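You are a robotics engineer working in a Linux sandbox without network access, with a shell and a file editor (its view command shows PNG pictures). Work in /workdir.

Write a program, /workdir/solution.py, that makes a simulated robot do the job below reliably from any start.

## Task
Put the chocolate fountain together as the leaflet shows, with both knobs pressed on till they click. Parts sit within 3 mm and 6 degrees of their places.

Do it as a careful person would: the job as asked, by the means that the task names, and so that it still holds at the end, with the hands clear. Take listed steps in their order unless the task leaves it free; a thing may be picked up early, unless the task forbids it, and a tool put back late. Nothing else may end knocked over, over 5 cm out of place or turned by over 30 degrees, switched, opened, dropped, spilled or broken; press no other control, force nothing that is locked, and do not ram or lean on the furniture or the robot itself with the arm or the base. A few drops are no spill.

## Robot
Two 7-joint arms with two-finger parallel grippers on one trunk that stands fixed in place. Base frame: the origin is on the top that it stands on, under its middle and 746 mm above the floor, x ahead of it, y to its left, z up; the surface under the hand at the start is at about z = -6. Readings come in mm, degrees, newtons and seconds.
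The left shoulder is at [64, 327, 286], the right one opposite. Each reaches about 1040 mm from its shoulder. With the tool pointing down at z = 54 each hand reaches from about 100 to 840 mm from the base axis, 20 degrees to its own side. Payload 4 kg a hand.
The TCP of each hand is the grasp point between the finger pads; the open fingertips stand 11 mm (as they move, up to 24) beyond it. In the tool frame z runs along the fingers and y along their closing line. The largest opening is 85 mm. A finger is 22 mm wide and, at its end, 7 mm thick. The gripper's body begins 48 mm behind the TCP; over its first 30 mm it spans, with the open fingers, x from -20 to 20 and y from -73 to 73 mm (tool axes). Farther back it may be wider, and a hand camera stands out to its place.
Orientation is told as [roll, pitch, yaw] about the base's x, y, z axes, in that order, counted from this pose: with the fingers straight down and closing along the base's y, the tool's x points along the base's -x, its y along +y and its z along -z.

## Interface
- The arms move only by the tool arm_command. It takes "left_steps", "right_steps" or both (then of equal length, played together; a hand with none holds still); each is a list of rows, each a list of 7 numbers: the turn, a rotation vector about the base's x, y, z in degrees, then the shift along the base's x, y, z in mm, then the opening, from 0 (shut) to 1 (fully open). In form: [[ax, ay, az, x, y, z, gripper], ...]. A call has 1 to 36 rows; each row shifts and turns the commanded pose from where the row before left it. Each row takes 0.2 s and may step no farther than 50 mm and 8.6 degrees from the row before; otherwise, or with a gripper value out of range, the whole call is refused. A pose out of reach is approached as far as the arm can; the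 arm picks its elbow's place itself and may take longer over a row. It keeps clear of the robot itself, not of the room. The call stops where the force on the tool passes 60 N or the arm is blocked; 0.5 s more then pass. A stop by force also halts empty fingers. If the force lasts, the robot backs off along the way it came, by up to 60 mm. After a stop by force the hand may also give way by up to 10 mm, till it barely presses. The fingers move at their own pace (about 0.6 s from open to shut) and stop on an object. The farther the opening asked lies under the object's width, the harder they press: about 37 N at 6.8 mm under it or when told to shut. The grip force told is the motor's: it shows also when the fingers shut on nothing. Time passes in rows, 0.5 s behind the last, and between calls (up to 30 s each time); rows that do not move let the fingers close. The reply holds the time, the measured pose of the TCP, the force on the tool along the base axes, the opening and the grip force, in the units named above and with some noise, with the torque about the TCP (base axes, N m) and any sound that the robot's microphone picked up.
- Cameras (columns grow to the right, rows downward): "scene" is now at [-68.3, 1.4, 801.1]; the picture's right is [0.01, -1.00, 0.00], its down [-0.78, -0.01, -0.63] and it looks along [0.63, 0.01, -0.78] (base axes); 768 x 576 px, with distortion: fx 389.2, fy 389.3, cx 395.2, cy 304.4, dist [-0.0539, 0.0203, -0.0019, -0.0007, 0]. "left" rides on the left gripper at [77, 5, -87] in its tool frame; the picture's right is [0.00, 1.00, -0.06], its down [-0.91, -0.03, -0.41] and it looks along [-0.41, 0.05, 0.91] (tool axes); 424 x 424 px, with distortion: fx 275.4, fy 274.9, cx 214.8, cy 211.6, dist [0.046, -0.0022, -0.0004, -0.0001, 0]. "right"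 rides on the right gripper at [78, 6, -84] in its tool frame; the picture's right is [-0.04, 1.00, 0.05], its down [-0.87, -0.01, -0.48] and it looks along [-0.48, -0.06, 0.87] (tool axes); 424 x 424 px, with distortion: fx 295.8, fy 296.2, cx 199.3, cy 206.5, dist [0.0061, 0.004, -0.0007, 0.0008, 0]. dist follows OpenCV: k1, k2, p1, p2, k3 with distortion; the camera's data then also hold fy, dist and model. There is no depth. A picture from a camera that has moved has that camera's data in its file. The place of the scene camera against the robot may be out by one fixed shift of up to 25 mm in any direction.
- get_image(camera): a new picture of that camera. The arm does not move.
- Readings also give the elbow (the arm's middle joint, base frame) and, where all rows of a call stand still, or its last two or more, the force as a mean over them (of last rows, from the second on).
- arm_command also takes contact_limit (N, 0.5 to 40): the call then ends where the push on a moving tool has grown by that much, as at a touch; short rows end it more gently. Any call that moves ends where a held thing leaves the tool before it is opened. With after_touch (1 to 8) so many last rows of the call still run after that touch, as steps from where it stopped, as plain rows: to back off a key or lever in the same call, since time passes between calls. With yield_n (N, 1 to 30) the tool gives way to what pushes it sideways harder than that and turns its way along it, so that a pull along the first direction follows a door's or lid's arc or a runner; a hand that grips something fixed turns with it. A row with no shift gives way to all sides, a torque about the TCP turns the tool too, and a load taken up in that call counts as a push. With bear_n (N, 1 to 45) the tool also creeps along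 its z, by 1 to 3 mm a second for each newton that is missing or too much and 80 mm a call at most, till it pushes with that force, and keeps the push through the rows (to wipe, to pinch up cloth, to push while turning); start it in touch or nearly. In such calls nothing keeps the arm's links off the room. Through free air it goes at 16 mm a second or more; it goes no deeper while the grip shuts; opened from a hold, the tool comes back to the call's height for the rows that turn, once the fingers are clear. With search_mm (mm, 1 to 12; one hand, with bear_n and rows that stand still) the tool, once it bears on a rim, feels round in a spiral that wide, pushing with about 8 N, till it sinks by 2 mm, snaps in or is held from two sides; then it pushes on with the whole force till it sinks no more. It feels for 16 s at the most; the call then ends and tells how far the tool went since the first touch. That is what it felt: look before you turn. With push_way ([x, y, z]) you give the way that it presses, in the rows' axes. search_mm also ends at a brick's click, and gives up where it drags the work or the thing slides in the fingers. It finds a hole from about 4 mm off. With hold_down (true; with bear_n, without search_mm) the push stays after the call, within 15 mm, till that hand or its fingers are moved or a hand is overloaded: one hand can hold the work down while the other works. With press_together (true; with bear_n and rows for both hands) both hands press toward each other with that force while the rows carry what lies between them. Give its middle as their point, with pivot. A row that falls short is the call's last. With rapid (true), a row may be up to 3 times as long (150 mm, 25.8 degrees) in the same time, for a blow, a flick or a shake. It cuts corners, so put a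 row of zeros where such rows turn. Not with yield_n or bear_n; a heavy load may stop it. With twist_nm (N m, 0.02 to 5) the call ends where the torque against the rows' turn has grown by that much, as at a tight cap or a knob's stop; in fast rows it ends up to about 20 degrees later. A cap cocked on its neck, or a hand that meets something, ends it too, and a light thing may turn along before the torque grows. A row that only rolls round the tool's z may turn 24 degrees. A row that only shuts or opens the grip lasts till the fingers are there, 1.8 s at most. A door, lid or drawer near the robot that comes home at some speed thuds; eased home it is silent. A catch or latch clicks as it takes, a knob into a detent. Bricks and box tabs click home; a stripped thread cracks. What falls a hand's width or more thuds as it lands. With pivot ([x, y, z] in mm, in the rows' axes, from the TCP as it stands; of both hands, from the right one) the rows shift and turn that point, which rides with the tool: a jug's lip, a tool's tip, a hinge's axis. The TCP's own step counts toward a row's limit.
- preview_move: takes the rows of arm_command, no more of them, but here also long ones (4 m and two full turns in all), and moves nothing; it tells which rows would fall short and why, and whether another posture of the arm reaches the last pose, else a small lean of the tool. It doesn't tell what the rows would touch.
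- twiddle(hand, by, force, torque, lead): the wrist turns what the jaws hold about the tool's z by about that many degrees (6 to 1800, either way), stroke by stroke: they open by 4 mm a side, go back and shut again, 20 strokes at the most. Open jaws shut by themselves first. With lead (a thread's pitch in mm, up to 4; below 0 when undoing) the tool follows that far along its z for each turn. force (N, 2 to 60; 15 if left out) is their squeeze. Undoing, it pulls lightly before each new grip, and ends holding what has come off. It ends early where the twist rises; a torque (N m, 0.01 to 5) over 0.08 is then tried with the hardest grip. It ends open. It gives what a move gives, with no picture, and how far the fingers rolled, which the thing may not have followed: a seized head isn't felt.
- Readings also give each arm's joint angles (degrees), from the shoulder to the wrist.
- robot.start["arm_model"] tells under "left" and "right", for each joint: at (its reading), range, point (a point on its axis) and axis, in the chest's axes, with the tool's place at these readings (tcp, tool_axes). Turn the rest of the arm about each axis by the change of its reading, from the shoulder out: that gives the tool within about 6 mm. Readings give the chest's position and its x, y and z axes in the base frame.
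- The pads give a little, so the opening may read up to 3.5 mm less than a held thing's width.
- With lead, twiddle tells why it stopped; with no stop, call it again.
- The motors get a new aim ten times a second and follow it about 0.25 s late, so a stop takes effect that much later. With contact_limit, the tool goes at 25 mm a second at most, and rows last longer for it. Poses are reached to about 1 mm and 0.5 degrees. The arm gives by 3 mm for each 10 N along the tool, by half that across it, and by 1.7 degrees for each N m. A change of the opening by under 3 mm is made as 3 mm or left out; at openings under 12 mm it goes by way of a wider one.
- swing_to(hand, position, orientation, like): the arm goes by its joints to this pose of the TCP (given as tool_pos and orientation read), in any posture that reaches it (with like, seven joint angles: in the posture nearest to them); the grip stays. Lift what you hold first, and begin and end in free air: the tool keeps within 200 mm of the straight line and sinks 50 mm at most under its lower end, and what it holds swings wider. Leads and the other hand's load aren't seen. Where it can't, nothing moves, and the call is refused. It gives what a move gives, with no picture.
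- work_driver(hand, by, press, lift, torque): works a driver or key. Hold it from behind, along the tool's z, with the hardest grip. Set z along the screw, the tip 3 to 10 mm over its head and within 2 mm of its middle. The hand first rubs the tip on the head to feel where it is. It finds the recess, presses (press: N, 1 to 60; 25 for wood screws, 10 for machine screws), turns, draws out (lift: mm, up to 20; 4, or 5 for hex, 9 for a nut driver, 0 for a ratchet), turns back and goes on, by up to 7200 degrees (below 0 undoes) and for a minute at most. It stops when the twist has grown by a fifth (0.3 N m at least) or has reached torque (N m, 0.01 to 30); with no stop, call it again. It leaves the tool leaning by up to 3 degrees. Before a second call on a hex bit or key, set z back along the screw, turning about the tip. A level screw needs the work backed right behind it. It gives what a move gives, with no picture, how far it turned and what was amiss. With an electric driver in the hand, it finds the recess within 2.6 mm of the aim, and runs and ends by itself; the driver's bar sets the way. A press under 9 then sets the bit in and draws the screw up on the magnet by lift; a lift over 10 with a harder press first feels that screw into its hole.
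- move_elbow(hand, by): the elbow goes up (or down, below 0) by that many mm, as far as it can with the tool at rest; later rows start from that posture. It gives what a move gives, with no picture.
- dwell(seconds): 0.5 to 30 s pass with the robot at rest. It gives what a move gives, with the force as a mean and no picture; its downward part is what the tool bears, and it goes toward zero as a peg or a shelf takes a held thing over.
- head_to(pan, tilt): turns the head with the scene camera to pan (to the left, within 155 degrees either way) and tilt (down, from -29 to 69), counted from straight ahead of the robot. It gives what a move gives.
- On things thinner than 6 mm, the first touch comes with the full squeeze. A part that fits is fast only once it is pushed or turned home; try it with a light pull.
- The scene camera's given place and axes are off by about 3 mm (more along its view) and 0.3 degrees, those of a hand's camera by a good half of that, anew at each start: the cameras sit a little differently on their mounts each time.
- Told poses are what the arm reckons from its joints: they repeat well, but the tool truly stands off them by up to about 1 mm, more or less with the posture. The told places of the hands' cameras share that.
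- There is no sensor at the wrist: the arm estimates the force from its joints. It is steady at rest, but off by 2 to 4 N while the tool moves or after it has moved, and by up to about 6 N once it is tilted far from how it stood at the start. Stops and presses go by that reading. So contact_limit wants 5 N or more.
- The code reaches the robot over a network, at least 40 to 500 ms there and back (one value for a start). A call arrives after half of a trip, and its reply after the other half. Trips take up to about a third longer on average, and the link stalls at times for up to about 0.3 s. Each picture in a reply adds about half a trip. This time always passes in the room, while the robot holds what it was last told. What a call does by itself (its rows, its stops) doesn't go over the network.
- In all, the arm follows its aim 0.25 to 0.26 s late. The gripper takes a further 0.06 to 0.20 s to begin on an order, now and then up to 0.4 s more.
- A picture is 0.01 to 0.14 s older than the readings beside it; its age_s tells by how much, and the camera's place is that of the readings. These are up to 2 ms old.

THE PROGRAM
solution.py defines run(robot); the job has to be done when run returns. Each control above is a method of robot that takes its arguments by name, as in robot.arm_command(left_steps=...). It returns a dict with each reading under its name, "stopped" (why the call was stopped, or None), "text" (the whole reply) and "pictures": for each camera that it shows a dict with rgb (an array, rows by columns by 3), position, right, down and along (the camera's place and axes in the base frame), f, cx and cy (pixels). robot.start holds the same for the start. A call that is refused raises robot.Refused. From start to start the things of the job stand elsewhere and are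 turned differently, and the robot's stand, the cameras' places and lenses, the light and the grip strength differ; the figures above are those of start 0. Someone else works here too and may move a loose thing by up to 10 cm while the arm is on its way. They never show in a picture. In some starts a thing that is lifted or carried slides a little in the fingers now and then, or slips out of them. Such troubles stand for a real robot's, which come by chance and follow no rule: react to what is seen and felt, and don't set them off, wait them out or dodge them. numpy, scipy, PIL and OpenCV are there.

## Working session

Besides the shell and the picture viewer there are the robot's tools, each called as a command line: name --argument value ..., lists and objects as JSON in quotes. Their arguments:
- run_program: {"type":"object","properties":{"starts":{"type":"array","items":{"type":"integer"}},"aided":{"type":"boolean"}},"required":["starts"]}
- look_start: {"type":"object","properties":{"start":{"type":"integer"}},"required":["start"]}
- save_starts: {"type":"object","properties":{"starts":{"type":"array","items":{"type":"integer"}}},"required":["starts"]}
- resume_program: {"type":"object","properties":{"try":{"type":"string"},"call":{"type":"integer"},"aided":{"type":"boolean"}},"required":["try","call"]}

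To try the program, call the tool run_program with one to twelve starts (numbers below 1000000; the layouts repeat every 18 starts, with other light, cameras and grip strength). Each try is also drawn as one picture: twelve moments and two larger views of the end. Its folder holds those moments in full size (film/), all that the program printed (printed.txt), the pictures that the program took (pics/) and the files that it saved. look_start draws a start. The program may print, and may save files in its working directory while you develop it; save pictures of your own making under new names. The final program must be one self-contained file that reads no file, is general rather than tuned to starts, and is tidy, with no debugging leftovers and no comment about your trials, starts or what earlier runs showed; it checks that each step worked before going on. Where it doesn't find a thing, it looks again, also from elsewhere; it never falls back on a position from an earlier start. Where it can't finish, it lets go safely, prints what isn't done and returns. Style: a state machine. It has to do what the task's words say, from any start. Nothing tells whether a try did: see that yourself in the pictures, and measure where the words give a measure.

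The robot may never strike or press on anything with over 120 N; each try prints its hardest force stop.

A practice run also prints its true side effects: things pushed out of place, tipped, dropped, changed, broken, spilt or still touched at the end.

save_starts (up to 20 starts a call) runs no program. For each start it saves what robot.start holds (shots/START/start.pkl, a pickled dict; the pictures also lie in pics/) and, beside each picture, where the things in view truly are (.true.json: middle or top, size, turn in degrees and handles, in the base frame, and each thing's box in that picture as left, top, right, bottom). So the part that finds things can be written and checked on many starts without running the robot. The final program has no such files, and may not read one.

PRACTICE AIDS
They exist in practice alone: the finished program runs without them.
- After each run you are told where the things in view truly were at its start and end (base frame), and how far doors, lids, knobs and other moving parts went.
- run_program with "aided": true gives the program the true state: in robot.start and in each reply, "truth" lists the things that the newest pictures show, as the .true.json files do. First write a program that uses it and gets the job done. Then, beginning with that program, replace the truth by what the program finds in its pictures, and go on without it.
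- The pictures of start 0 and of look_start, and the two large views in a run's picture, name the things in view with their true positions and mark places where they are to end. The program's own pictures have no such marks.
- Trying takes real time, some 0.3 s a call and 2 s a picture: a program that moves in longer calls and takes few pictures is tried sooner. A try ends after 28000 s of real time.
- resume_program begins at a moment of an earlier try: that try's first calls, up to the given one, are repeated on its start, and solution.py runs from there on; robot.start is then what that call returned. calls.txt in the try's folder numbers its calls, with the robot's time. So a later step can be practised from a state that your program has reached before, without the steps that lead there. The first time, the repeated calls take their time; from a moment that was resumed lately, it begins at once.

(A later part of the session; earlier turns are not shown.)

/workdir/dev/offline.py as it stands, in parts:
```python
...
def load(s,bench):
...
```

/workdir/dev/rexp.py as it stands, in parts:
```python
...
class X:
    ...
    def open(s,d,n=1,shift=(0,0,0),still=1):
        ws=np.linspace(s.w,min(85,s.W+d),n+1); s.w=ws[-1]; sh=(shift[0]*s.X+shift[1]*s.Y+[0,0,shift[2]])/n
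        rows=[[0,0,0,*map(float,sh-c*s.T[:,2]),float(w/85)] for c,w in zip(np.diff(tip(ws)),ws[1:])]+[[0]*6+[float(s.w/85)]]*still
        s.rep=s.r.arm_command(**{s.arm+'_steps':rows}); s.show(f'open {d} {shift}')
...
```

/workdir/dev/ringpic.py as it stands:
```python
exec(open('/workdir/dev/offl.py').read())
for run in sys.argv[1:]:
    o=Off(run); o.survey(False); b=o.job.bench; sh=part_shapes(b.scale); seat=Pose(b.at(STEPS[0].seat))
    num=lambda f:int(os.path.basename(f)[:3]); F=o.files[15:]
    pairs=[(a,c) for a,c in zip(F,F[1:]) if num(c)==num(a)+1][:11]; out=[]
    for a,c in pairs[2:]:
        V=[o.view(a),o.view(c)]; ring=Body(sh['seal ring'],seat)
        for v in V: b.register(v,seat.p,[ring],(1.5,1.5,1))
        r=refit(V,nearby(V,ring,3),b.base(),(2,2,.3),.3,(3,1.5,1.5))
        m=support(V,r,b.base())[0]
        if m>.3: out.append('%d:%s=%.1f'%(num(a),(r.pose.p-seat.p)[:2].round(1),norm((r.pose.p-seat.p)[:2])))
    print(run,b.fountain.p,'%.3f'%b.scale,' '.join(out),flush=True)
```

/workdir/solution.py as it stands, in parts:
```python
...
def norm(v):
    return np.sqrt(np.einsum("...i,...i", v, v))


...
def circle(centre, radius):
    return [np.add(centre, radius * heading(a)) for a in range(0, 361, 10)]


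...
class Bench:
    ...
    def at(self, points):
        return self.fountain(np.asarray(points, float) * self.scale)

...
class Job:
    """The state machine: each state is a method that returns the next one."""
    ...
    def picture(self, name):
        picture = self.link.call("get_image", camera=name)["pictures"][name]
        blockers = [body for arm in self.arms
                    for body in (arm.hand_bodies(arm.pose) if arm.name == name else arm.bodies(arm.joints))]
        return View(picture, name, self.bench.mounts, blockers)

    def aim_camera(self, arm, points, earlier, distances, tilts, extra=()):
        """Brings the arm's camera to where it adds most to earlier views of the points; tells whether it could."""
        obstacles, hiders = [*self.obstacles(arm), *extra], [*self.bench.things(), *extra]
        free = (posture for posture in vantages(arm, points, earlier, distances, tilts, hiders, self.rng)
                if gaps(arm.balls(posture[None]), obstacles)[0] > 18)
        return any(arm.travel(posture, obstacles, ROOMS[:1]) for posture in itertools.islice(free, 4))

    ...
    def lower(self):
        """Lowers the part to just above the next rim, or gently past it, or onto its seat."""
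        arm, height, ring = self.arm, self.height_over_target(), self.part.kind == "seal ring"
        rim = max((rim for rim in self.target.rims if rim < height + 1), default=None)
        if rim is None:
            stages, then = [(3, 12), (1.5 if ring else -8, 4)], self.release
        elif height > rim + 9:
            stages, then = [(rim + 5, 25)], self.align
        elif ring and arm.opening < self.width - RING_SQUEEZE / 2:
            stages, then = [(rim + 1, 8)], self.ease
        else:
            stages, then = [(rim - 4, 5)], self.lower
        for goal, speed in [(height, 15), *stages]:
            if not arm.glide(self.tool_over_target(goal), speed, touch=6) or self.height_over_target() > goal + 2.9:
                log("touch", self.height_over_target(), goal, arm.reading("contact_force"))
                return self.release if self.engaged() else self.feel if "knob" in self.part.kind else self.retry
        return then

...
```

```bash
cd /workdir && bash dev/clean.sh && cp solution.py final_026.py && rm -rf src_026 && cp -r src src_026 && python3 - <<'PY'
import pickle,glob,numpy as np
np.set_printoptions(precision=1,suppress=True,linewidth=200)
for d in sorted(glob.glob('/workdir/runs/050*')):
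    st,R=pickle.load(open(d+'/rec.pkl','rb')); SS=pickle.load(open(d+'/snap.pkl','rb')); S=SS[max(SS)]; p,Rm=S['fountain']; s=S['scale']
    print(d,p,s*46); last=None
    for i,(k,a,r) in enumerate(R):
        if isinstance(r,dict):
            Z=SS[min([n for n in SS if n>i] or [max(SS)])]
            for t in r.get('truth') or []:
                if t['name']=='seal ring' and np.hypot(*(np.array(t['centre'])-p)[:2])<8 and t['centre'][2]-p[2]<66*s:
                    txt=str(np.array(t['centre'])-p)+' '+str({k:v for k,v in t.items() if k in('size','top_z')})+' '+''.join(str((np.array(c)-p)[:2].round()) for c in t['corners'])
                    if txt!=last: print('  ',i+1,11-Z['todo'],Z['state'],txt)
                    last=txt
PY
```

```text
unused local outline {'eye'}
2141 lines; triple blanks 0
/workdir/runs/050_start100 [ 531.8 -117.1    9.5] 44.19567813583466
   98 0 verify [ 0.2  0.1 62.5] {'top_z': 76.0} [ 9. 19.][-16.  13.][-11. -18.][ 18. -10.]
   99 0 verify [ 0.2  0.1 60.5] {'top_z': 74.0} [ 9. 19.][-16.  13.][-11. -18.][ 18. -10.]
   100 0 verify [-2.8  0.1 60.5] {'top_z': 73.0} [ 6. 18.][-22.   6.][-14. -18.][ 16. -11.]
   113 0 verify [-1.8  0.1 60.5] {'top_z': 73.0} [ 7. 19.][-18.  12.][-13. -18.][ 17. -11.]
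   241 3 verify [-3.8 -0.9 60.5] {'top_z': 73.0} [ 4. 18.][-24.   5.][-15. -18.][ 16. -10.]
/workdir/runs/050_start125 [ 583.9 -121.7    4.7] 43.25151847858977
   80 0 verify [ 0.1  1.7 59.3] {'top_z': 67.0} [-8. 21.][-17.  -9.][ 12. -15.][19.  8.]
   81 0 verify [ 1.1  0.7 59.3] {'top_z': 67.0} [-8. 20.][-17.  -9.][ 12. -16.][19.  8.]
   82 0 verify [ 1.1  2.7 59.3] {'top_z': 67.0} [-3. 23.][-19.   4.][  2. -18.][21.  5.]
   94 0 verify [ 1.1  2.7 59.3] {'top_z': 67.0} [11. 21.][-18.  11.][-12. -13.][17. -9.]
   95 0 verify [ 0.1  1.7 59.3] {'top_z': 67.0} [-2. 22.][-20.   5.][ -1. -18.][20.  3.]
   162 2 verify [-1.9  0.7 59.3] {'top_z': 67.0} [ 2. 21.][-22.   3.][ -2. -19.][19.  3.]
   163 2 verify [-1.9  1.7 59.3] {'top_z': 67.0} [ 3. 21.][-22.   5.][ -3. -19.][19.  2.]
   193 3 verify [-0.9  2.7 59.3] {'top_z': 67.0} [-3. 23.][-21.   7.][ -3. -18.][19.  3.]
/workdir/runs/050_start141 [559.6 -47.3   8.6] 45.69381412760489
   77 0 verify [-0.6  0.3 63.4] {'top_z': 77.0} [-2. 21.][-23.  -4.][  4. -22.][20.  0.]
   78 0 verify [-0.6 -0.7 63.4] {'top_z': 76.0} [-2. 21.][-23.  -4.][  4. -22.][19.  6.]
   79 0 verify [ 0.4  0.3 63.4] {'top_z': 75.0} [-1. 21.][-21.  -3.][  5. -21.][21.  6.]
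   150 2 verify [ 1.4  0.3 63.4] {'top_z': 75.0} [ 8. 22.][-20.   4.][ -9. -20.][20. -8.]
   151 2 verify [ 2.4  0.3 63.4] {'top_z': 75.0} [-12.  16.][-18. -10.][ 13. -18.][21. 12.]
   178 3 verify [ 2.4 -1.7 63.4] {'top_z': 75.0} [-12.  16.][-14. -15.][ 12. -21.][20. 10.]
   180 3 verify [ 2.4 -1.7 63.4] {'top_z': 75.0} [-12.  16.][-18. -10.][ 12. -21.][20. 10.]
   181 3 verify [ 2.4 -1.7 63.4] {'top_z': 75.0} [-12.  16.][-17. -10.][ 13. -20.][20. 10.]
/workdir/runs/050_start85 [590.5 -54.1   6.8] 42.8814533421697
   74 0 verify [ 1.5 -1.9 59.2] {'top_z': 70.0} [-16.   9.][-14. -15.][ 16. -16.][13. 13.]
   75 0 verify [ 1.5 -1.9 59.2] {'top_z': 69.0} [-5. 17.][-18. -10.][  4. -21.][21.  3.]
   76 0 verify [ 0.5 -1.9 59.2] {'top_z': 69.0} [ 7. 17.][-20.   4.][ -4. -22.][20. -4.]
   150 2 verify [ 0.5 -1.9 59.2] {'top_z': 69.0} [-12.  14.][-15. -15.][ 15. -16.][13. 14.]
   152 2 verify [ 0.5 -2.9 59.2] {'top_z': 69.0} [12. 13.][-12.  13.][-14. -17.][ 16. -16.]
/workdir/runs/050_start91 [ 544.  -143.2    5.2] 44.67040129533487
   78 0 verify [ 2.  -1.8 62.8] {'top_z': 72.0} [15. 14.][-16.  11.][ -9. -20.][ 17. -16.]
   79 0 verify [ 1.  -1.8 62.8] {'top_z': 73.0} [-5. 18.][-18. -10.][ 11. -21.][19.  9.]
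   80 0 verify [ 1.   1.2 61.8] {'top_z': 70.0} [ 3. 22.][-19.   1.][ -4. -20.][23. -3.]
/workdir/runs/050_start98 [533.9  22.5  12.4] 44.27112649428994
   76 0 verify [-0.9  0.5 61.6] {'top_z': 78.0} [-6. 21.][-21.  -7.][  8. -19.][20.  4.]
   77 0 verify [-0.9  0.5 61.6] {'top_z': 79.0} [-6. 21.][-21.  -6.][  8. -18.][20.  4.]
   78 0 verify [ 0.1  2.5 61.6] {'top_z': 77.0} [ 8. 21.][-20.   9.][ -5. -19.][20. -1.]
   87 0 verify [ 0.1  1.5 61.6] {'top_z': 77.0} [ 1. 21.][-20.   7.][ -5. -20.][20. -2.]
   157 2 verify [-0.9  2.5 61.6] {'top_z': 77.0} [-2. 23.][-22.   6.][ -3. -19.][20.  2.]
   184 3 verify [-0.9  2.5 61.6] {'top_z': 77.0} [-2. 23.][-21.   6.][ -3. -19.][20.  2.]
   186 3 verify [-0.9  2.5 61.6] {'top_z': 77.0} [-10.  22.][-20.  -8.][ 10. -15.][18.  9.]
```

run_program --starts '[146,147,148,149,150]'

```text
start 146: the program ran to its end; ended at 979 s after 472 calls; force stops 0; side effects: none; picture: runs/051_start146/film.png
truly, at the start (base frame, mm): seal ring middle [683.0, 378.0, 9.0]; auger middle [431.0, 199.0, 84.0], turned -170.0 degrees; tower tube middle [690.0, 97.0, 36.0], turned -100.0 degrees; large fountain tier middle [473.0, -247.0, 25.0], turned -52.0 degrees; tower tube middle [428.0, 345.0, 36.0], turned 89.0 degrees; medium fountain tier middle [650.0, -342.0, 25.0], turned -122.0 degrees; tower tube middle [596.0, 250.0, 36.0], turned -177.0 degrees; small fountain tier middle [721.0, -205.0, 20.0], turned -153.0 degrees; fountain crown middle [432.0, -407.0, 19.0], turned 99.0 degrees; heat knob middle [491.0, 316.0, 15.0], turned -28.0 degrees; motor knob middle [612.0, 395.0, 15.0], turned -133.0 degrees; chocolate fountain leaflet middle [257.0, -18.0, 125.0], turned 86.0 degrees; chocolate fountain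 base middle [529.0, 12.0, 51.0], turned 90.0 degrees; fountain work board middle [549.0, -15.0, 7.0], turned 90.0 degrees
truly, at the end (base frame, mm): large fountain tier middle [529.0, -25.0, 107.0], turned -25.0 degrees; tower tube middle [529.0, -25.0, 210.0], turned -42.0 degrees; medium fountain tier middle [529.0, -25.0, 161.0], turned -104.0 degrees; small fountain tier middle [530.0, -24.0, 214.0], turned -124.0 degrees; fountain crown middle [529.0, -25.0, 247.0], turned 146.0 degrees; heat knob middle [499.0, 114.0, 55.0], turned -49.0 degrees; motor knob middle [558.0, 114.0, 55.0], turned -163.0 degrees
The fountain is put together, and both knobs have clicked.

start 147: the program ran to its end; ended at 1016 s after 470 calls; force stops 0; side effects: none; picture: runs/051_start147/film.png
truly, at the start (base frame, mm): seal ring middle [494.0, 375.0, 12.0]; auger middle [426.0, 208.0, 84.0], turned 150.0 degrees; tower tube middle [737.0, 339.0, 14.0], turned 78.0 degrees; large fountain tier middle [555.0, -208.0, 26.0], turned -7.0 degrees; tower tube middle [656.0, 109.0, 38.0], turned 95.0 degrees; medium fountain tier middle [568.0, -373.0, 26.0], turned 154.0 degrees; tower tube middle [413.0, 283.0, 38.0], turned 164.0 degrees; small fountain tier middle [665.0, -13.0, 26.0], turned 3.0 degrees; fountain crown middle [385.0, -383.0, 21.0], turned -104.0 degrees; heat knob middle [560.0, 182.0, 17.0], turned -175.0 degrees; motor knob middle [560.0, 382.0, 17.0], turned 31.0 degrees; chocolate fountain leaflet middle [237.0, 29.0, 132.0], turned 95.0 degrees; chocolate fountain base middle [511.0, 19.0, 52.0], turned 88.0 degrees; fountain work board middle [529.0, -8.0, 9.0], turned 88.0 degrees
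truly, at the end (base frame, mm): tower tube middle [510.0, -17.0, 205.0], turned -95.0 degrees; large fountain tier middle [510.0, -16.0, 106.0], turned 17.0 degrees; medium fountain tier middle [509.0, -16.0, 157.0], turned 173.0 degrees; small fountain tier middle [510.0, -16.0, 209.0], turned 17.0 degrees; fountain crown middle [510.0, -16.0, 240.0], turned -14.0 degrees; heat knob middle [485.0, 118.0, 55.0], turned 175.0 degrees; motor knob middle [542.0, 116.0, 55.0], turned 2.0 degrees
The fountain is put together, and both knobs have clicked.

start 148: the program ran to its end; ended at 939 s after 446 calls; force stops 0; side effects: none; picture: runs/051_start148/film.png
truly, at the start (base frame, mm): seal ring middle [553.0, 387.0, 12.0]; auger middle [523.0, 196.0, 88.0], turned -26.0 degrees; tower tube middle [636.0, 201.0, 40.0], turned 5.0 degrees; large fountain tier middle [528.0, -230.0, 28.0], turned 54.0 degrees; tower tube middle [514.0, 279.0, 40.0], turned 22.0 degrees; medium fountain tier middle [728.0, -197.0, 28.0], turned -106.0 degrees; tower tube middle [746.0, 128.0, 40.0], turned -40.0 degrees; small fountain tier middle [753.0, -49.0, 28.0], turned 63.0 degrees; fountain crown middle [476.0, -352.0, 22.0], turned 45.0 degrees; heat knob middle [740.0, 298.0, 18.0], turned -148.0 degrees; motor knob middle [606.0, 307.0, 18.0], turned 167.0 degrees; chocolate fountain leaflet middle [317.0, -2.0, 121.0], turned 95.0 degrees; chocolate fountain base middle [591.0, 13.0, 55.0], turned 89.0 degrees; fountain work board middle [611.0, -15.0, 10.0], turned 89.0 degrees
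truly, at the end (base frame, mm): large fountain tier middle [590.0, -24.0, 110.0], turned 54.0 degrees; tower tube middle [590.0, -24.0, 214.0], turned -78.0 degrees; medium fountain tier middle [590.0, -24.0, 164.0], turned -96.0 degrees; small fountain tier middle [591.0, -24.0, 218.0], turned 73.0 degrees; fountain crown middle [590.0, -24.0, 250.0], turned 154.0 degrees; heat knob middle [563.0, 116.0, 58.0], turned -168.0 degrees; motor knob middle [623.0, 115.0, 58.0], turned 147.0 degrees
The fountain is put together, and both knobs have clicked.

start 149: the program ran to its end; ended at 929 s after 465 calls; force stops 0; side effects: none; picture: runs/051_start149/film.png
truly, at the start (base frame, mm): seal ring middle [654.0, 307.0, 7.0]; auger middle [469.0, 243.0, 77.0], turned 115.0 degrees; tower tube middle [748.0, 423.0, 20.0], turned 144.0 degrees; large fountain tier middle [496.0, -326.0, 22.0], turned -44.0 degrees; tower tube middle [387.0, 309.0, 9.0], turned 96.0 degrees; medium fountain tier middle [655.0, -347.0, 22.0], turned 164.0 degrees; tower tube middle [599.0, 340.0, 33.0], turned -162.0 degrees; small fountain tier middle [718.0, -65.0, 22.0], turned 129.0 degrees; fountain crown middle [744.0, -191.0, 10.0], turned 150.0 degrees; heat knob middle [605.0, 278.0, 12.0], turned 175.0 degrees; motor knob middle [640.0, 439.0, -1.0], turned -142.0 degrees; chocolate fountain leaflet middle [315.0, 3.0, 128.0], turned 87.0 degrees; chocolate fountain base middle [569.0, 59.0, 47.0], turned 90.0 degrees; fountain work board middle [587.0, 33.0, 5.0], turned 90.0 degrees
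truly, at the end (base frame, mm): large fountain tier middle [569.0, 24.0, 99.0], turned -44.0 degrees; tower tube middle [569.0, 24.0, 195.0], turned 91.0 degrees; medium fountain tier middle [569.0, 24.0, 149.0], turned -176.0 degrees; small fountain tier middle [570.0, 24.0, 199.0], turned 148.0 degrees; fountain crown middle [569.0, 24.0, 229.0], turned -179.0 degrees; heat knob middle [542.0, 154.0, 50.0], turned 164.0 degrees; motor knob middle [597.0, 153.0, 50.0], turned -172.0 degrees
The fountain is put together, and both knobs have clicked.

start 150: the program ran to its end; ended at 892 s after 448 calls; force stops 0; side effects: none; picture: runs/051_start150/film.png
truly, at the start (base frame, mm): seal ring middle [692.0, 170.0, 13.0]; auger middle [449.0, 192.0, 84.0], turned -100.0 degrees; tower tube middle [423.0, 256.0, 39.0], turned -82.0 degrees; large fountain tier middle [498.0, -223.0, 28.0], turned -62.0 degrees; tower tube middle [692.0, 58.0, 39.0], turned 156.0 degrees; medium fountain tier middle [673.0, -333.0, 28.0], turned 164.0 degrees; tower tube middle [472.0, 333.0, 39.0], turned -66.0 degrees; small fountain tier middle [697.0, -226.0, 28.0], turned 148.0 degrees; fountain crown middle [503.0, -364.0, 23.0], turned 8.0 degrees; heat knob middle [545.0, 251.0, 18.0], turned 144.0 degrees; motor knob middle [417.0, 361.0, 18.0], turned 87.0 degrees; chocolate fountain leaflet middle [244.0, 39.0, 134.0], turned 84.0 degrees; chocolate fountain base middle [541.0, 15.0, 53.0], turned 91.0 degrees; fountain work board middle [560.0, -10.0, 11.0], turned 91.0 degrees
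truly, at the end (base frame, mm): tower tube middle [542.0, -20.0, 202.0], turned -112.0 degrees; large fountain tier middle [542.0, -20.0, 105.0], turned -72.0 degrees; medium fountain tier middle [542.0, -20.0, 155.0], turned -175.0 degrees; small fountain tier middle [542.0, -20.0, 205.0], turned 168.0 degrees; fountain crown middle [542.0, -20.0, 236.0], turned 46.0 degrees; heat knob middle [511.0, 110.0, 56.0], turned 124.0 degrees; motor knob middle [567.0, 111.0, 56.0], turned 57.0 degrees
The fountain is put together, and both knobs have clicked.
```

```bash
cd /workdir; for d in runs/050*; do echo $d; grep -E "== plan|touch|release|\] over " $d/log.txt | cut -c1-110; done; cat dev/mkresume2.py
```

```text
runs/050_start100
[47] == plan seal ring left [553. 243.  13.] tilt 0 az -10 cost 0.15 1.01 cpu 0.26 clock 124.90
[62] release 1.91 [-1.5 -2.2  1. ]
[65] SETBACK in release the seal ring had to be set aside
[67] == plan seal ring left [549. 228.  15.] tilt 0 az 120 cost 0.15 0.99 cpu 0.19 clock 193.30
[99] release 1.79 [ 0.2 -2.   1.7]
[104] over seal ring 2 [0.69 0.69 0.19 0.69] [-1.87  0.02  0.3 ] 0.36
[116] over seal ring 1 [0.59 0.39 0.19 0.61] [-0.45 -0.68 -0.9 ] 2.63
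[116] == plan auger right [445. 133.  85.] tilt 0 az 79 cost 0.16 1.11 cpu 0.26 clock 278.70
[143] over auger 4 [ 0.09  0.09  0.09  0.09  0.09  0.09  0.09  0.09 -0.01 -0.01 -0.02 -0.03  0.02] [-2.38 -0.3
[143] == plan auger right [447. 134.  85.] tilt 0 az 192 cost 0.16 1.13 cpu 0.26 clock 337.40
[169] touch 0.20 -8 [-0.1 -0.2  1.1]
[169] release 0.20 [-0.1 -0.2  1.1]
[174] over auger 2 [0.24 0.2  0.21 0.31 0.21 0.14 0.19 0.21 0.19 0.12 0.09 0.12 0.24] [-0.16 -0.2  -0.13] 0.11
[174] == plan tube left [671. 188.  39.] tilt 60 az -90 cost 0.41 3.63 cpu 5.96 clock 394.60
[210] touch -1.34 -8 [ 2.8 -2.6  2. ]
[210] release -1.34 [ 2.8 -2.6  2. ]
[215] over tube 2 [0.37 0.37 0.19 0.37] [ 1.15 -0.17  0.27] 1.18
[215] == plan large tier right [ 472. -315.   28.] tilt 60 az 110 cost 0.67 4.35 cpu 1.38 clock 469.80
[241] touch 0.00 -8 [-0.7 -0.2  2.8]
[241] release 0.00 [-0.7 -0.2  2.8]
[246] over large tier 2 [0.6  0.6  0.59 0.6 ] [ 0.45  0.64 -0.44] 0.80
runs/050_start125
[50] == plan seal ring left [559. 145.   7.] tilt 0 az 100 cost 0.35 1.28 cpu 0.88 clock 139.10
[81] release 2.42 [-1.5 -1.5  1. ]
[86] over seal ring 2 [0.67 0.66 0.2  0.67] [ 1.    1.31 -0.02] 1.49
[97] over seal ring 1 [0.62 0.53 0.25 0.6 ] [-0.12  0.98 -0.07] 1.11
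[97] == plan auger right [520.  80.  78.] tilt 0 az 120 cost 0.16 0.86 cpu 0.21 clock 259.50
[125] touch -0.32 -8 [-0.1  1.5  0.9]
[125] release -0.32 [-0.1  1.5  0.9]
[130] over auger 2 [0.31 0.38 0.31 0.26 0.31 0.38 0.31 0.26 0.2  0.15 0.13 0.13 0.34] [-0.19 -0.6  -1.21] 0.17
[130] == plan tube left [601. 245.  33.] tilt 52 az 260 cost 0.34 3.80 cpu 4.08 clock 315.80
[162] touch -0.56 -8 [-2.1  1.6  2.7]
[162] release -0.56 [-2.1  1.6  2.7]
[167] over tube 2 [0.42 0.42 0.22 0.42] [ 0.6  -0.84  0.35] 0.74
[167] == plan large tier right [ 543. -357.   22.] tilt 60 az 90 cost 0.36 3.61 cpu 1.02 clock 386.70
[194] touch 0.00 -8 [ 1.1  1.  -0.9]
[194] release 0.00 [ 1.1  1.  -0.9]
[199] over large tier 2 [0.6 0.6 0.6 0.6] [-0.08  0.14 -0.  ] 0.23
runs/050_start141
[45] == plan seal ring left [688. 214.  12.] tilt 0 az 130 cost 0.13 0.54 cpu 0.12 clock 119.00
[78] release 2.62 [ 0.3 -1.6  3.9]
[83] over seal ring 2 [0.68 0.68 0.19 0.68] [0.87 0.18 0.39] 0.38
[83] == plan auger left [505. 228.  87.] tilt 15 az -8 cost 0.22 1.50 cpu 0.28 clock 212.10
[111] touch 0.13 -8 [ 1.3 -3.8  2.3]
[111] release 0.13 [ 1.3 -3.8  2.3]
[116] over auger 2 [0.38 0.39 0.29 0.28 0.23 0.17 0.14 0.26 0.22 0.15 0.13 0.22 0.28] [ 1.24 -4.41  0.99] 1.81
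[116] == plan tube left [612. 297.  39.] tilt 60 az 270 cost 0.38 3.75 cpu 4.46 clock 280.30
[149] touch -0.68 -8 [-0.2 -4.1  1.7]
[149] release -0.68 [-0.2 -4.1  1.7]
[154] over tube 2 [0.46 0.46 0.25 0.46] [-1.01 -0.87  0.3 ] 1.02
[154] == plan large tier right [ 520. -251.   27.] tilt 60 az 100 cost 0.60 4.01 cpu 1.39 clock 356.20
[181] touch 0.14 -8 [ 1.1 -0.2  0.1]
[181] release 0.14 [ 1.1 -0.2  0.1]
[186] over large tier 2 [0.61 0.61 0.61 0.61] [-0.42  0.59  0.19] 0.15
runs/050_start85
[48] == plan seal ring left [707. 246.  10.] tilt 0 az 20 cost 0.12 0.56 cpu 0.13 clock 114.50
[75] release 1.63 [-1.7  2.6  2.3]
[80] over seal ring 2 [0.64 0.64 0.24 0.64] [-0.18 -0.97  0.54] 0.63
[80] == plan auger right [491. 142.  80.] tilt 0 az 41 cost 0.16 1.07 cpu 0.26 clock 197.70
[111] touch -0.58 -8 [-0.6 -0.9  1. ]
[111] release -0.58 [-0.6 -0.9  1. ]
[116] over auger 2 [0.32 0.43 0.43 0.33 0.32 0.43 0.43 0.33 0.28 0.22 0.22 0.29 0.32] [-0.03  0.23 -0.25] 0.23
[116] == plan tube left [614. 250.  36.] tilt 52 az 70 cost 0.39 3.75 cpu 4.63 clock 262.60
[151] touch 0.46 -8 [1.1 2.1 1.1]
[151] release 0.46 [1.1 2.1 1.1]
[156] over tube 2 [0.47 0.47 0.2  0.47] [-0.3   0.34  0.21] 0.20
[156] == plan large tier right [ 551. -238.   24.] tilt 52 az 110 cost 0.33 3.66 cpu 1.23 clock 330.80
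[188] over large tier 4 [0.09 0.03 0.05 0.09] [ 2.53  1.92 -0.24] 3.52
[188] == plan large tier right [ 558. -241.   24.] tilt 52 az 80 cost 0.52 4.36 cpu 1.32 clock 400.20
[217] touch -0.24 -8 [-0.2  0.3  0.3]
[217] release -0.24 [-0.2  0.3  0.3]
[222] over large tier 2 [0.58 0.58 0.19 0.58] [-0.03  0.47 -0.37] 0.21
runs/050_start91
[52] == plan seal ring left [600. 252.   8.] tilt 0 az 20 cost 0.14 1.03 cpu 0.21 clock 144.70
[79] release 3.47 [-0.5 -1.5  3.1]
[84] over seal ring 2 [0.69 0.69 0.22 0.69] [0.91 0.85 0.38] 0.68
[84] == plan auger right [479. 111.  82.] tilt 0 az 64 cost 0.16 1.04 cpu 0.25 clock 225.50
[113] touch -0.52 -8 [ 0.4  0.3 -0.3]
[113] release -0.52 [ 0.4  0.3 -0.3]
[118] over auger 2 [0.29 0.26 0.38 0.37 0.24 0.17 0.16 0.24 0.21 0.14 0.12 0.15 0.29] [-0.23  0.62 -1.28] 0.28
[118] == plan tube left [710.  34.  35.] tilt 60 az 260 cost 0.40 3.64 cpu 3.28 clock 288.70
[150] touch -0.95 -8 [-1.8 -2.1 -0.4]
[150] release -0.95 [-1.8 -2.1 -0.4]
[155] over tube 2 [0.42 0.42 0.24 0.42] [ 0.09 -0.71 -0.04] 0.44
[155] == plan large tier right [ 484. -365.   24.] tilt 52 az 110 cost 0.65 4.65 cpu 1.30 clock 361.60
[180] touch 0.36 -8 [0.8 0.9 1.5]
[180] release 0.36 [0.8 0.9 1.5]
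[185] over large tier 2 [0.63 0.63 0.62 0.63] [ 0.05  0.3  -0.44] 0.43
runs/050_start98
[50] == plan seal ring left [606. 396.  15.] tilt 0 az 220 cost 0.14 0.64 cpu 0.15 clock 136.30
[77] release 2.88 [-0.4  0.9  4.7]
[82] over seal ring 2 [0.7  0.7  0.21 0.7 ] [0.29 1.99 0.49] 0.49
[90] over seal ring 1 [0.61 0.42 0.25 0.63] [ 0.76  0.65 -0.56] 0.70
[90] == plan auger left [423. 255.  88.] tilt 0 az 29 cost 0.21 1.08 cpu 0.21 clock 247.20
[116] touch -1.04 -8 [ 0.2  1.  -0.6]
[116] release -1.04 [ 0.2  1.  -0.6]
[121] over auger 2 [0.34 0.38 0.46 0.45 0.34 0.38 0.46 0.45 0.29 0.29 0.21 0.25 0.26] [-0.18  0.35 -0.44] 0.07
[121] == plan tube left [546. 332.  42.] tilt 60 az 270 cost 0.37 3.71 cpu 5.75 clock 311.80
[156] touch -0.97 -8 [ 0.5  1.1 -1.5]
[156] release -0.97 [ 0.5  1.1 -1.5]
[161] over tube 2 [0.43 0.43 0.21 0.44] [ 0.57 -0.83 -0.42] 0.35
[161] == plan large tier right [ 520. -180.   31.] tilt 60 az 110 cost 0.36 3.66 cpu 1.45 clock 404.80
[187] touch -0.54 -8 [-0.4  1.6  0.3]
[187] release -0.54 [-0.4  1.6  0.3]
[192] over large tier 2 [0.65 0.65 0.65 0.65] [-0.18  0.26  0.15] 0.21
# resume from a run without debug data: RUN STEPS_DONE ARM [extra.py]
exec(open('/workdir/dev/offl.py').read())
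run,done,arm=sys.argv[1],int(sys.argv[2]),sys.argv[3]
o=Off(run); o.survey(True); b=o.job.bench
for st in STEPS[:done]:
    p=[p for p in b.parts if p.kind==st.kind and not p.seated][0]; p.seated=True; p.pose=Pose(b.at(st.seat))
pp=lambda p:None if p is None else (p.p.tolist(),p.R.tolist())
S=dict(fountain=pp(b.fountain),scale=float(b.scale),mounts={k:pp(v) for k,v in b.mounts.items()},tints={k:v.tolist() for k,v in b.board_tints.items()},
  leaflet=[(x.shape.low.tolist(),x.shape.high.tolist(),pp(x.pose)) for x in b.leaflet],parts=[(p.kind,pp(p.pose),p.seated) for p in b.parts],arm=arm,
  part=[i for i,p in enumerate(b.parts) if p.kind==STEPS[done].kind and not p.seated][0],todo=11-done)
t=open('/workdir/dev/mkresume.py').read(); start=o.start; S={0:S}; k=0
exec(t[t.index('import numpy'):t.index("open('/workdir/solution.py'")])
open('/workdir/solution.py','w').write(src+''.join(open(f).read() for f in sys.argv[4:]))
```

save_starts --starts '[146,147,148,149,150]'

```text
shots/146: start.pkl, pics/000_scene.true.json, pics/000_right.true.json, pics/000_left.true.json
shots/147: start.pkl, pics/000_scene.true.json, pics/000_right.true.json, pics/000_left.true.json
shots/148: start.pkl, pics/000_scene.true.json, pics/000_right.true.json, pics/000_left.true.json
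shots/149: start.pkl, pics/000_scene.true.json, pics/000_right.true.json, pics/000_left.true.json
shots/150: start.pkl, pics/000_scene.true.json, pics/000_right.true.json, pics/000_left.true.json
```

```bash
cd /workdir && python3 - <<'PY'
import pickle,glob,numpy as np
np.set_printoptions(precision=1,suppress=True,linewidth=200)
for d in ['/workdir/runs/050_start141','/workdir/runs/050_start100','/workdir/runs/050_start125']:
    st,R=pickle.load(open(d+'/rec.pkl','rb')); SS=pickle.load(open(d+'/snap.pkl','rb')); S=SS[max(SS)]; p,Rm=S['fountain']; s=S['scale']
    print(d,p.tolist(),s); last=None
    for i,(k,a,r) in enumerate(R):
        if isinstance(r,dict):
            Z=SS[min([n for n in SS if n>i] or [max(SS)])]
            if Z['todo']>9 or Z['state'] not in ('verify',): continue
            o=[t['name'][-9:]+str(np.array(t['centre'])-p) for t in r.get('truth') or [] if np.hypot(*(np.array(t['centre'])-p)[:2])<8]
            print('  ',i+1,k[:3],r.get('clock'),11-Z['todo'],' '.join(o))
PY
timeout 500 python3 dev/ringpic.py 051_start146 051_start147 051_start148 051_start149 051_start150
```

```text
/workdir/runs/050_start141 [559.5705540285148, -47.28578652219552, 8.586698982782758] 0.993343785382715
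   145 arm 344.4 2 seal ring[ 0.4  0.3 63.4] auger[  0.4  -0.7 154.4] ower tube[ -0.6  -0.7 117.4]
   146 arm 346.8 2 seal ring[ 0.4  0.3 63.4] auger[  0.4  -0.7 154.4] ower tube[ -0.6  -0.7 110.4]
   147 arm 347.6 2 seal ring[ 0.4  0.3 63.4] auger[  0.4  -0.7 154.4] ower tube[ -0.6  -0.7 109.4]
   148 arm 349.0 2 seal ring[ 0.4  0.3 63.4] auger[  0.4  -0.7 154.4] ower tube[ -0.6  -0.7 100.4]
   149 arm 351.4 2 seal ring[ 0.4  0.3 63.4] auger[  0.4  -0.7 154.4] ower tube[ 0.4 -0.7 97.4]
   150 arm 352.6 2 seal ring[ 1.4  0.3 63.4] auger[  0.4  -0.7 154.4] ower tube[-0.6  0.3 97.4]
   151 arm 354.8 2 seal ring[ 2.4  0.3 63.4] auger[  0.4  -0.7 154.4] ower tube[-1.6  0.3 97.4]
   152 arm 356.2 2 seal ring[ 2.4  0.3 63.4] auger[  0.4  -0.7 154.4] ower tube[-1.6 -0.7 97.4]
   153 get None 2 seal ring[ 2.4  0.3 63.4] auger[  0.4  -0.7 154.4] ower tube[-1.6 -0.7 97.4]
   154 get None 2 seal ring[ 2.4  0.3 63.4] auger[  0.4  -0.7 154.4] ower tube[-1.6 -0.7 97.4]
   177 arm 402.1 3 seal ring[ 2.4  0.3 63.4] auger[  0.4  -0.7 154.4] tain tier[  0.4  -0.7 132.4] ower tube[-1.6  0.3 97.4]
   178 arm 404.7 3 seal ring[ 2.4 -1.7 63.4] auger[  0.4  -0.7 154.4] tain tier[ -0.6   0.3 122.4] ower tube[-0.6  0.3 97.4]
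   179 arm 405.5 3 seal ring[ 2.4 -1.7 63.4] auger[  0.4  -0.7 154.4] tain tier[ -0.6   0.3 122.4] ower tube[-0.6  0.3 97.4]
   180 arm 407.7 3 seal ring[ 2.4 -1.7 63.4] auger[  0.4  -0.7 154.4] tain tier[ -0.6   0.3 103.4] ower tube[-1.6  0.3 97.4]
   181 arm 410.1 3 seal ring[ 2.4 -1.7 63.4] auger[  0.4  -0.7 154.4] tain tier[ -0.6   0.3 101.4] ower tube[-1.6  0.3 97.4]
   182 arm 411.4 3 seal ring[ 2.4 -1.7 63.4] auger[  0.4  -0.7 154.4] tain tier[ -0.6   0.3 101.4] ower tube[-0.6  0.3 97.4]
   183 arm 413.6 3 seal ring[ 2.4 -1.7 63.4] auger[  0.4  -0.7 154.4] tain tier[ -0.6   0.3 101.4] ower tube[-0.6  0.3 97.4]
   184 arm 415.0 3 seal ring[ 2.4 -1.7 63.4] auger[  0.4  -0.7 154.4] tain tier[ -0.6   0.3 101.4] ower tube[-0.6  0.3 97.4]
   185 get None 3 seal ring[ 2.4 -1.7 63.4] auger[  0.4  -0.7 154.4] tain tier[ -0.6   0.3 101.4] ower tube[-0.6  0.3 97.4]
   186 get None 3 seal ring[ 2.4 -1.7 63.4] auger[  0.4  -0.7 154.4] tain tier[ -0.6   0.3 101.4] ower tube[-0.6  0.3 97.4]
/workdir/runs/050_start100 [531.7512205774103, -117.07405856781486, 9.488442212558077] 0.9607756116485796
   206 arm 457.7 2 seal ring[-1.8  0.1 60.5] auger[ -0.8   0.1 148.5] ower tube[ -0.8   0.1 111.5]
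   207 arm 459.8 2 seal ring[-1.8  0.1 60.5] auger[ -0.8   0.1 148.5] ower tube[ -0.8  -0.9 105.5]
   208 arm 460.7 2 seal ring[-1.8  0.1 60.5] auger[ -0.8   0.1 148.5] ower tube[ -0.8  -0.9 103.5]
   209 arm 462.2 2 seal ring[-1.8  0.1 60.5] auger[ -0.8   0.1 148.5] ower tube[-0.8  0.1 95.5]
   210 arm 464.7 2 seal ring[-1.8  0.1 60.5] auger[ -0.8   0.1 148.5] ower tube[-0.8 -0.9 93.5]
   211 arm 466.2 2 seal ring[-1.8  0.1 60.5] auger[ -0.8   0.1 148.5] ower tube[-0.8 -0.9 93.5]
   212 arm 468.5 2 seal ring[-1.8  0.1 60.5] auger[ -0.8   0.1 148.5] ower tube[-0.8 -0.9 93.5]
   213 arm 469.8 2 seal ring[-1.8  0.1 60.5] auger[ -0.8   0.1 148.5] ower tube[-0.8 -0.9 93.5]
   214 get None 2 seal ring[-1.8  0.1 60.5] auger[ -0.8   0.1 148.5] ower tube[-0.8 -0.9 93.5]
   215 get None 2 seal ring[-1.8  0.1 60.5] auger[ -0.8   0.1 148.5] ower tube[-0.8 -0.9 93.5]
   237 arm 517.6 3 seal ring[-1.8  0.1 60.5] auger[ -0.8   0.1 148.5] tain tier[ -1.8   0.1 125.5] ower tube[-0.8 -0.9 93.5]
   238 arm 519.9 3 seal ring[-1.8  0.1 60.5] auger[ -0.8   0.1 148.5] tain tier[ -0.8   0.1 117.5] ower tube[-0.8 -0.9 93.5]
   239 arm 520.8 3 seal ring[-1.8  0.1 60.5] auger[ -0.8   0.1 148.5] tain tier[ -0.8   0.1 115.5] ower tube[-0.8 -0.9 93.5]
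   240 arm 522.9 3 seal ring[-1.8  0.1 60.5] auger[ -0.8   0.1 148.5] tain tier[-0.8  1.1 99.5] ower tube[-0.8  0.1 93.5]
   241 arm 525.1 3 seal ring[-3.8 -0.9 60.5] auger[ -0.8   0.1 148.5] tain tier[-0.8  1.1 97.5] ower tube[ 0.2  0.1 93.5]
   242 arm 526.6 3 seal ring[-3.8 -0.9 60.5] auger[ -0.8   0.1 148.5] tain tier[-0.8  0.1 97.5] ower tube[ 0.2  0.1 93.5]
   243 arm 529.0 3 seal ring[-3.8 -0.9 60.5] auger[ -0.8   0.1 148.5] tain tier[-0.8  0.1 97.5] ower tube[ 0.2  0.1 93.5]
   244 arm 530.5 3 seal ring[-3.8 -0.9 60.5] auger[ -0.8   0.1 148.5] tain tier[-0.8  0.1 97.5] ower tube[ 0.2  0.1 93.5]
   245 get None 3 seal ring[-3.8 -0.9 60.5] auger[ -0.8   0.1 148.5] tain tier[-0.8  0.1 97.5] ower tube[ 0.2  0.1 93.5]
   246 get None 3 seal ring[-3.8 -0.9 60.5] auger[ -0.8   0.1 148.5] tain tier[-0.8  0.1 97.5] ower tube[ 0.2  0.1 93.5]
/workdir/runs/050_start125 [583.8946022615623, -121.66595411350455, 4.651169550463049] 0.9402504017084734
   158 arm 373.6 2 seal ring[ 0.1  1.7 59.3] auger[  0.1   0.7 145.3] ower tube[ -0.9   0.7 112.3]
   159 arm 375.9 2 seal ring[ 0.1  1.7 59.3] auger[  0.1   0.7 145.3] ower tube[  0.1   1.7 105.3]
   160 arm 376.8 2 seal ring[ 0.1  1.7 59.3] auger[  0.1   0.7 145.3] ower tube[  0.1   1.7 104.3]
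   161 arm 378.3 2 seal ring[ 0.1  1.7 59.3] auger[  0.1   0.7 145.3] ower tube[ 0.1  0.7 96.3]
   162 arm 381.3 2 seal ring[-1.9  0.7 59.3] auger[  0.1   0.7 145.3] ower tube[ 0.1  0.7 92.3]
   163 arm 382.8 2 seal ring[-1.9  1.7 59.3] auger[  0.1   0.7 145.3] ower tube[ 1.1  0.7 92.3]
   164 arm 385.2 2 seal ring[-1.9  1.7 59.3] auger[  0.1   0.7 145.3] ower tube[ 1.1  0.7 92.3]
   165 arm 386.7 2 seal ring[-1.9  1.7 59.3] auger[  0.1   0.7 145.3] ower tube[ 1.1  0.7 92.3]
   166 get None 2 seal ring[-1.9  1.7 59.3] auger[  0.1   0.7 145.3] ower tube[ 1.1  0.7 92.3]
   167 get None 2 seal ring[-1.9  1.7 59.3] auger[  0.1   0.7 145.3] ower tube[ 1.1  0.7 92.3]
   190 arm 437.2 3 seal ring[-1.9  1.7 59.3] auger[  0.1   0.7 145.3] ower tube[ 1.1  0.7 92.3] tain tier[  0.1   0.7 124.3]
   191 arm 439.7 3 seal ring[-1.9  1.7 59.3] auger[  0.1   0.7 145.3] ower tube[ 0.1  0.7 92.3] tain tier[  0.1   0.7 115.3]
   192 arm 440.6 3 seal ring[-1.9  1.7 59.3] auger[  0.1   0.7 145.3] ower tube[ 0.1  0.7 92.3] tain tier[  0.1   0.7 115.3]
   193 arm 442.8 3 seal ring[-0.9  2.7 59.3] auger[  0.1   0.7 145.3] ower tube[ 0.1  0.7 92.3] tain tier[ 0.1  1.7 98.3]
   194 arm 445.3 3 seal ring[-0.9  2.7 59.3] auger[  0.1   0.7 145.3] ower tube[ 0.1  0.7 92.3] tain tier[ 0.1  1.7 95.3]
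   195 arm 446.8 3 seal ring[-0.9  2.7 59.3] auger[  0.1   0.7 145.3] ower tube[ 0.1  0.7 92.3] tain tier[ 0.1  1.7 95.3]
   196 arm 449.2 3 seal ring[-0.9  2.7 59.3] auger[  0.1   0.7 145.3] ower tube[ 0.1  0.7 92.3] tain tier[ 0.1  1.7 95.3]
   197 arm 450.7 3 seal ring[-0.9  2.7 59.3] auger[  0.1   0.7 145.3] ower tube[ 0.1  0.7 92.3] tain tier[ 0.1  1.7 95.3]
   198 get None 3 seal ring[-0.9  2.7 59.3] auger[  0.1   0.7 145.3] ower tube[ 0.1  0.7 92.3] tain tier[ 0.1  1.7 95.3]
   199 get None 3 seal ring[-0.9  2.7 59.3] auger[  0.1   0.7 145.3] ower tube[ 0.1  0.7 92.3] tain tier[ 0.1  1.7 95.3]
051_start146 [528.33 -26.23   5.8 ] 0.991 109:[-0.6 -0.4]=0.7 128:[-0.5 -0.7]=0.8 132:[-0.4 -0.7]=0.8 143:[-0.5 -0.7]=0.9 163:[-0.2 -0.5]=0.5 167:[-0.2 -0.4]=0.4 173:[-0.2 -0.2]=0.3 184:[-0.3 -1.7]=1.7
051_start147 [508.98 -16.88   8.27] 0.954 93:[ 0.1 -0.9]=0.9 112:[-0.1 -0.6]=0.6 116:[-0.1 -0.5]=0.5 127:[-0.1 -0.5]=0.6 148:[-0.2 -0.2]=0.3 152:[-0.1 -0.4]=0.4 159:[-0.1 -0.3]=0.3 170:[-0.1 -1. ]=1.0
051_start148 [590.53 -24.62   9.01] 0.996 96:[-0.7 -1.1]=1.3 117:[-0.6 -1.1]=1.2 121:[-0.6 -1.2]=1.3 132:[-0.7 -1. ]=1.2 153:[-0.5 -1.3]=1.4 157:[-0.4 -1.4]=1.5 163:[-0.3 -1.1]=1.1 174:[ 1.  -1.8]=2.1
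051_start149 [569.47  23.3    4.21] 0.925 104:[-0. -1.]=1.0 126:[ 0.2 -1.1]=1.1 130:[ 0.2 -1.1]=1.1 141:[ 0.1 -1.1]=1.1 162:[ 0. -1.]=1.0 166:[ 0.1 -0.9]=0.9 172:[-0.4 -1.5]=1.5 183:[ 0.1 -1.6]=1.6
051_start150 [541.6  -19.79  10.23] 0.930 99:[ 0.5 -0.4]=0.7 121:[ 0.5 -0.5]=0.7 125:[ 0.5 -0.5]=0.7 136:[ 0.4 -0.4]=0.6 162:[ 0.2 -0.3]=0.4 166:[ 0.4 -0.3]=0.5 173:[0.5 0.2]=0.5 184:[ 0.5 -0.5]=0.7
```

```bash
cd /workdir; cat > dev/upto.py <<'PY'

_adv=Job.advance
def _a(self):
    r=_adv(self)
    if len(self.todo)>11-_UPTO: return r
    pts=self.bench.at(circle((0,0,66),24))
    for arm in self.arms:
        try:
            if self.aim_camera(arm,pts,[],(200,280),(15,88)): self.picture(arm.name)
        except Setback: pass
    return self.report
Job.advance=_a
PY
cat > dev/ring5.py <<'PY'
import pickle,glob,numpy as np,sys
np.set_printoptions(precision=1,suppress=True,linewidth=200)
for d in sorted(sum([glob.glob('/workdir/runs/'+a) for a in sys.argv[1:]],[])):
    st,R=pickle.load(open(d+'/rec.pkl','rb')); SS=pickle.load(open(d+'/snap.pkl','rb')); S=SS[max(SS)]; p,Rm=S['fountain']; s=S['scale']
    last=None; ser=[]; cen=[]
    for i,(k,a,r) in enumerate(R):
        if isinstance(r,dict):
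            Z=SS[min([n for n in SS if n>i] or [max(SS)])]
            for t in r.get('truth') or []:
                o=np.array(t['centre'])-p
                if np.hypot(*o[:2])<4 and t['name']!='seal ring' and k=='get_image': cen.append(o[:2])
                if t['name']=='seal ring' and np.hypot(*o[:2])<8 and o[2]<66*s and Z['todo']<11:
                    if last is None or np.linalg.norm(o[:2]-last)>.5: ser.append((i+1,11-Z['todo'],o[:2])); last=o[:2]
                    end=(i+1,o[:2])
    c=np.mean(cen,axis=0)
    print(d[14:],c,' '.join(f"|{i} s{n} {o-c}" for i,n,o in ser),'END',end[0],'/',len(R),np.hypot(*(end[1]-c)).round(1))
PY
python3 dev/ring5.py '050*'
(cat src/*.py dev/debug.py dev/upto.py; echo "_UPTO=9") | sed 's/(1.5 if ring else -8, 4)/(1.5 if ring else 1.0 if self.target.rims and self.part.kind!="auger" and "knob" not in self.part.kind else -8, 4)/' > solution.py; grep -n "1.5 if ring" solution.py; python3 -c "import solution"
```

```text
050_start100 [-0.6 -0.2] |117 s1 [-1.1  0.3] |241 s3 [-3.1 -0.7] END 246 / 246 3.2
050_start125 [0.1 0.7] |98 s1 [-0.   0.9] |162 s2 [-2.  -0.1] |163 s2 [-2.   0.9] |193 s3 [-1.   1.9] END 199 / 199 2.2
050_start141 [-0.1 -0.6] |84 s1 [0.6 0.8] |150 s2 [1.6 0.8] |151 s2 [2.6 0.8] |178 s3 [ 2.6 -1.2] END 186 / 186 2.8
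050_start85 [ 0.4 -0.1] |81 s1 [ 0.1 -1.9] |152 s2 [ 0.1 -2.9] END 222 / 222 2.9
050_start91 [0.2 0.1] |85 s1 [0.7 1.1] END 185 / 185 1.3
050_start98 [-0.5  0.8] |91 s1 [0.7 0.6] |157 s2 [-0.3  1.6] END 192 / 192 1.7
1992:            stages, then = [(3, 12), (1.5 if ring else 1.0 if self.target.rims and self.part.kind!="auger" and "knob" not in self.part.kind else -8, 4)], self.release
```

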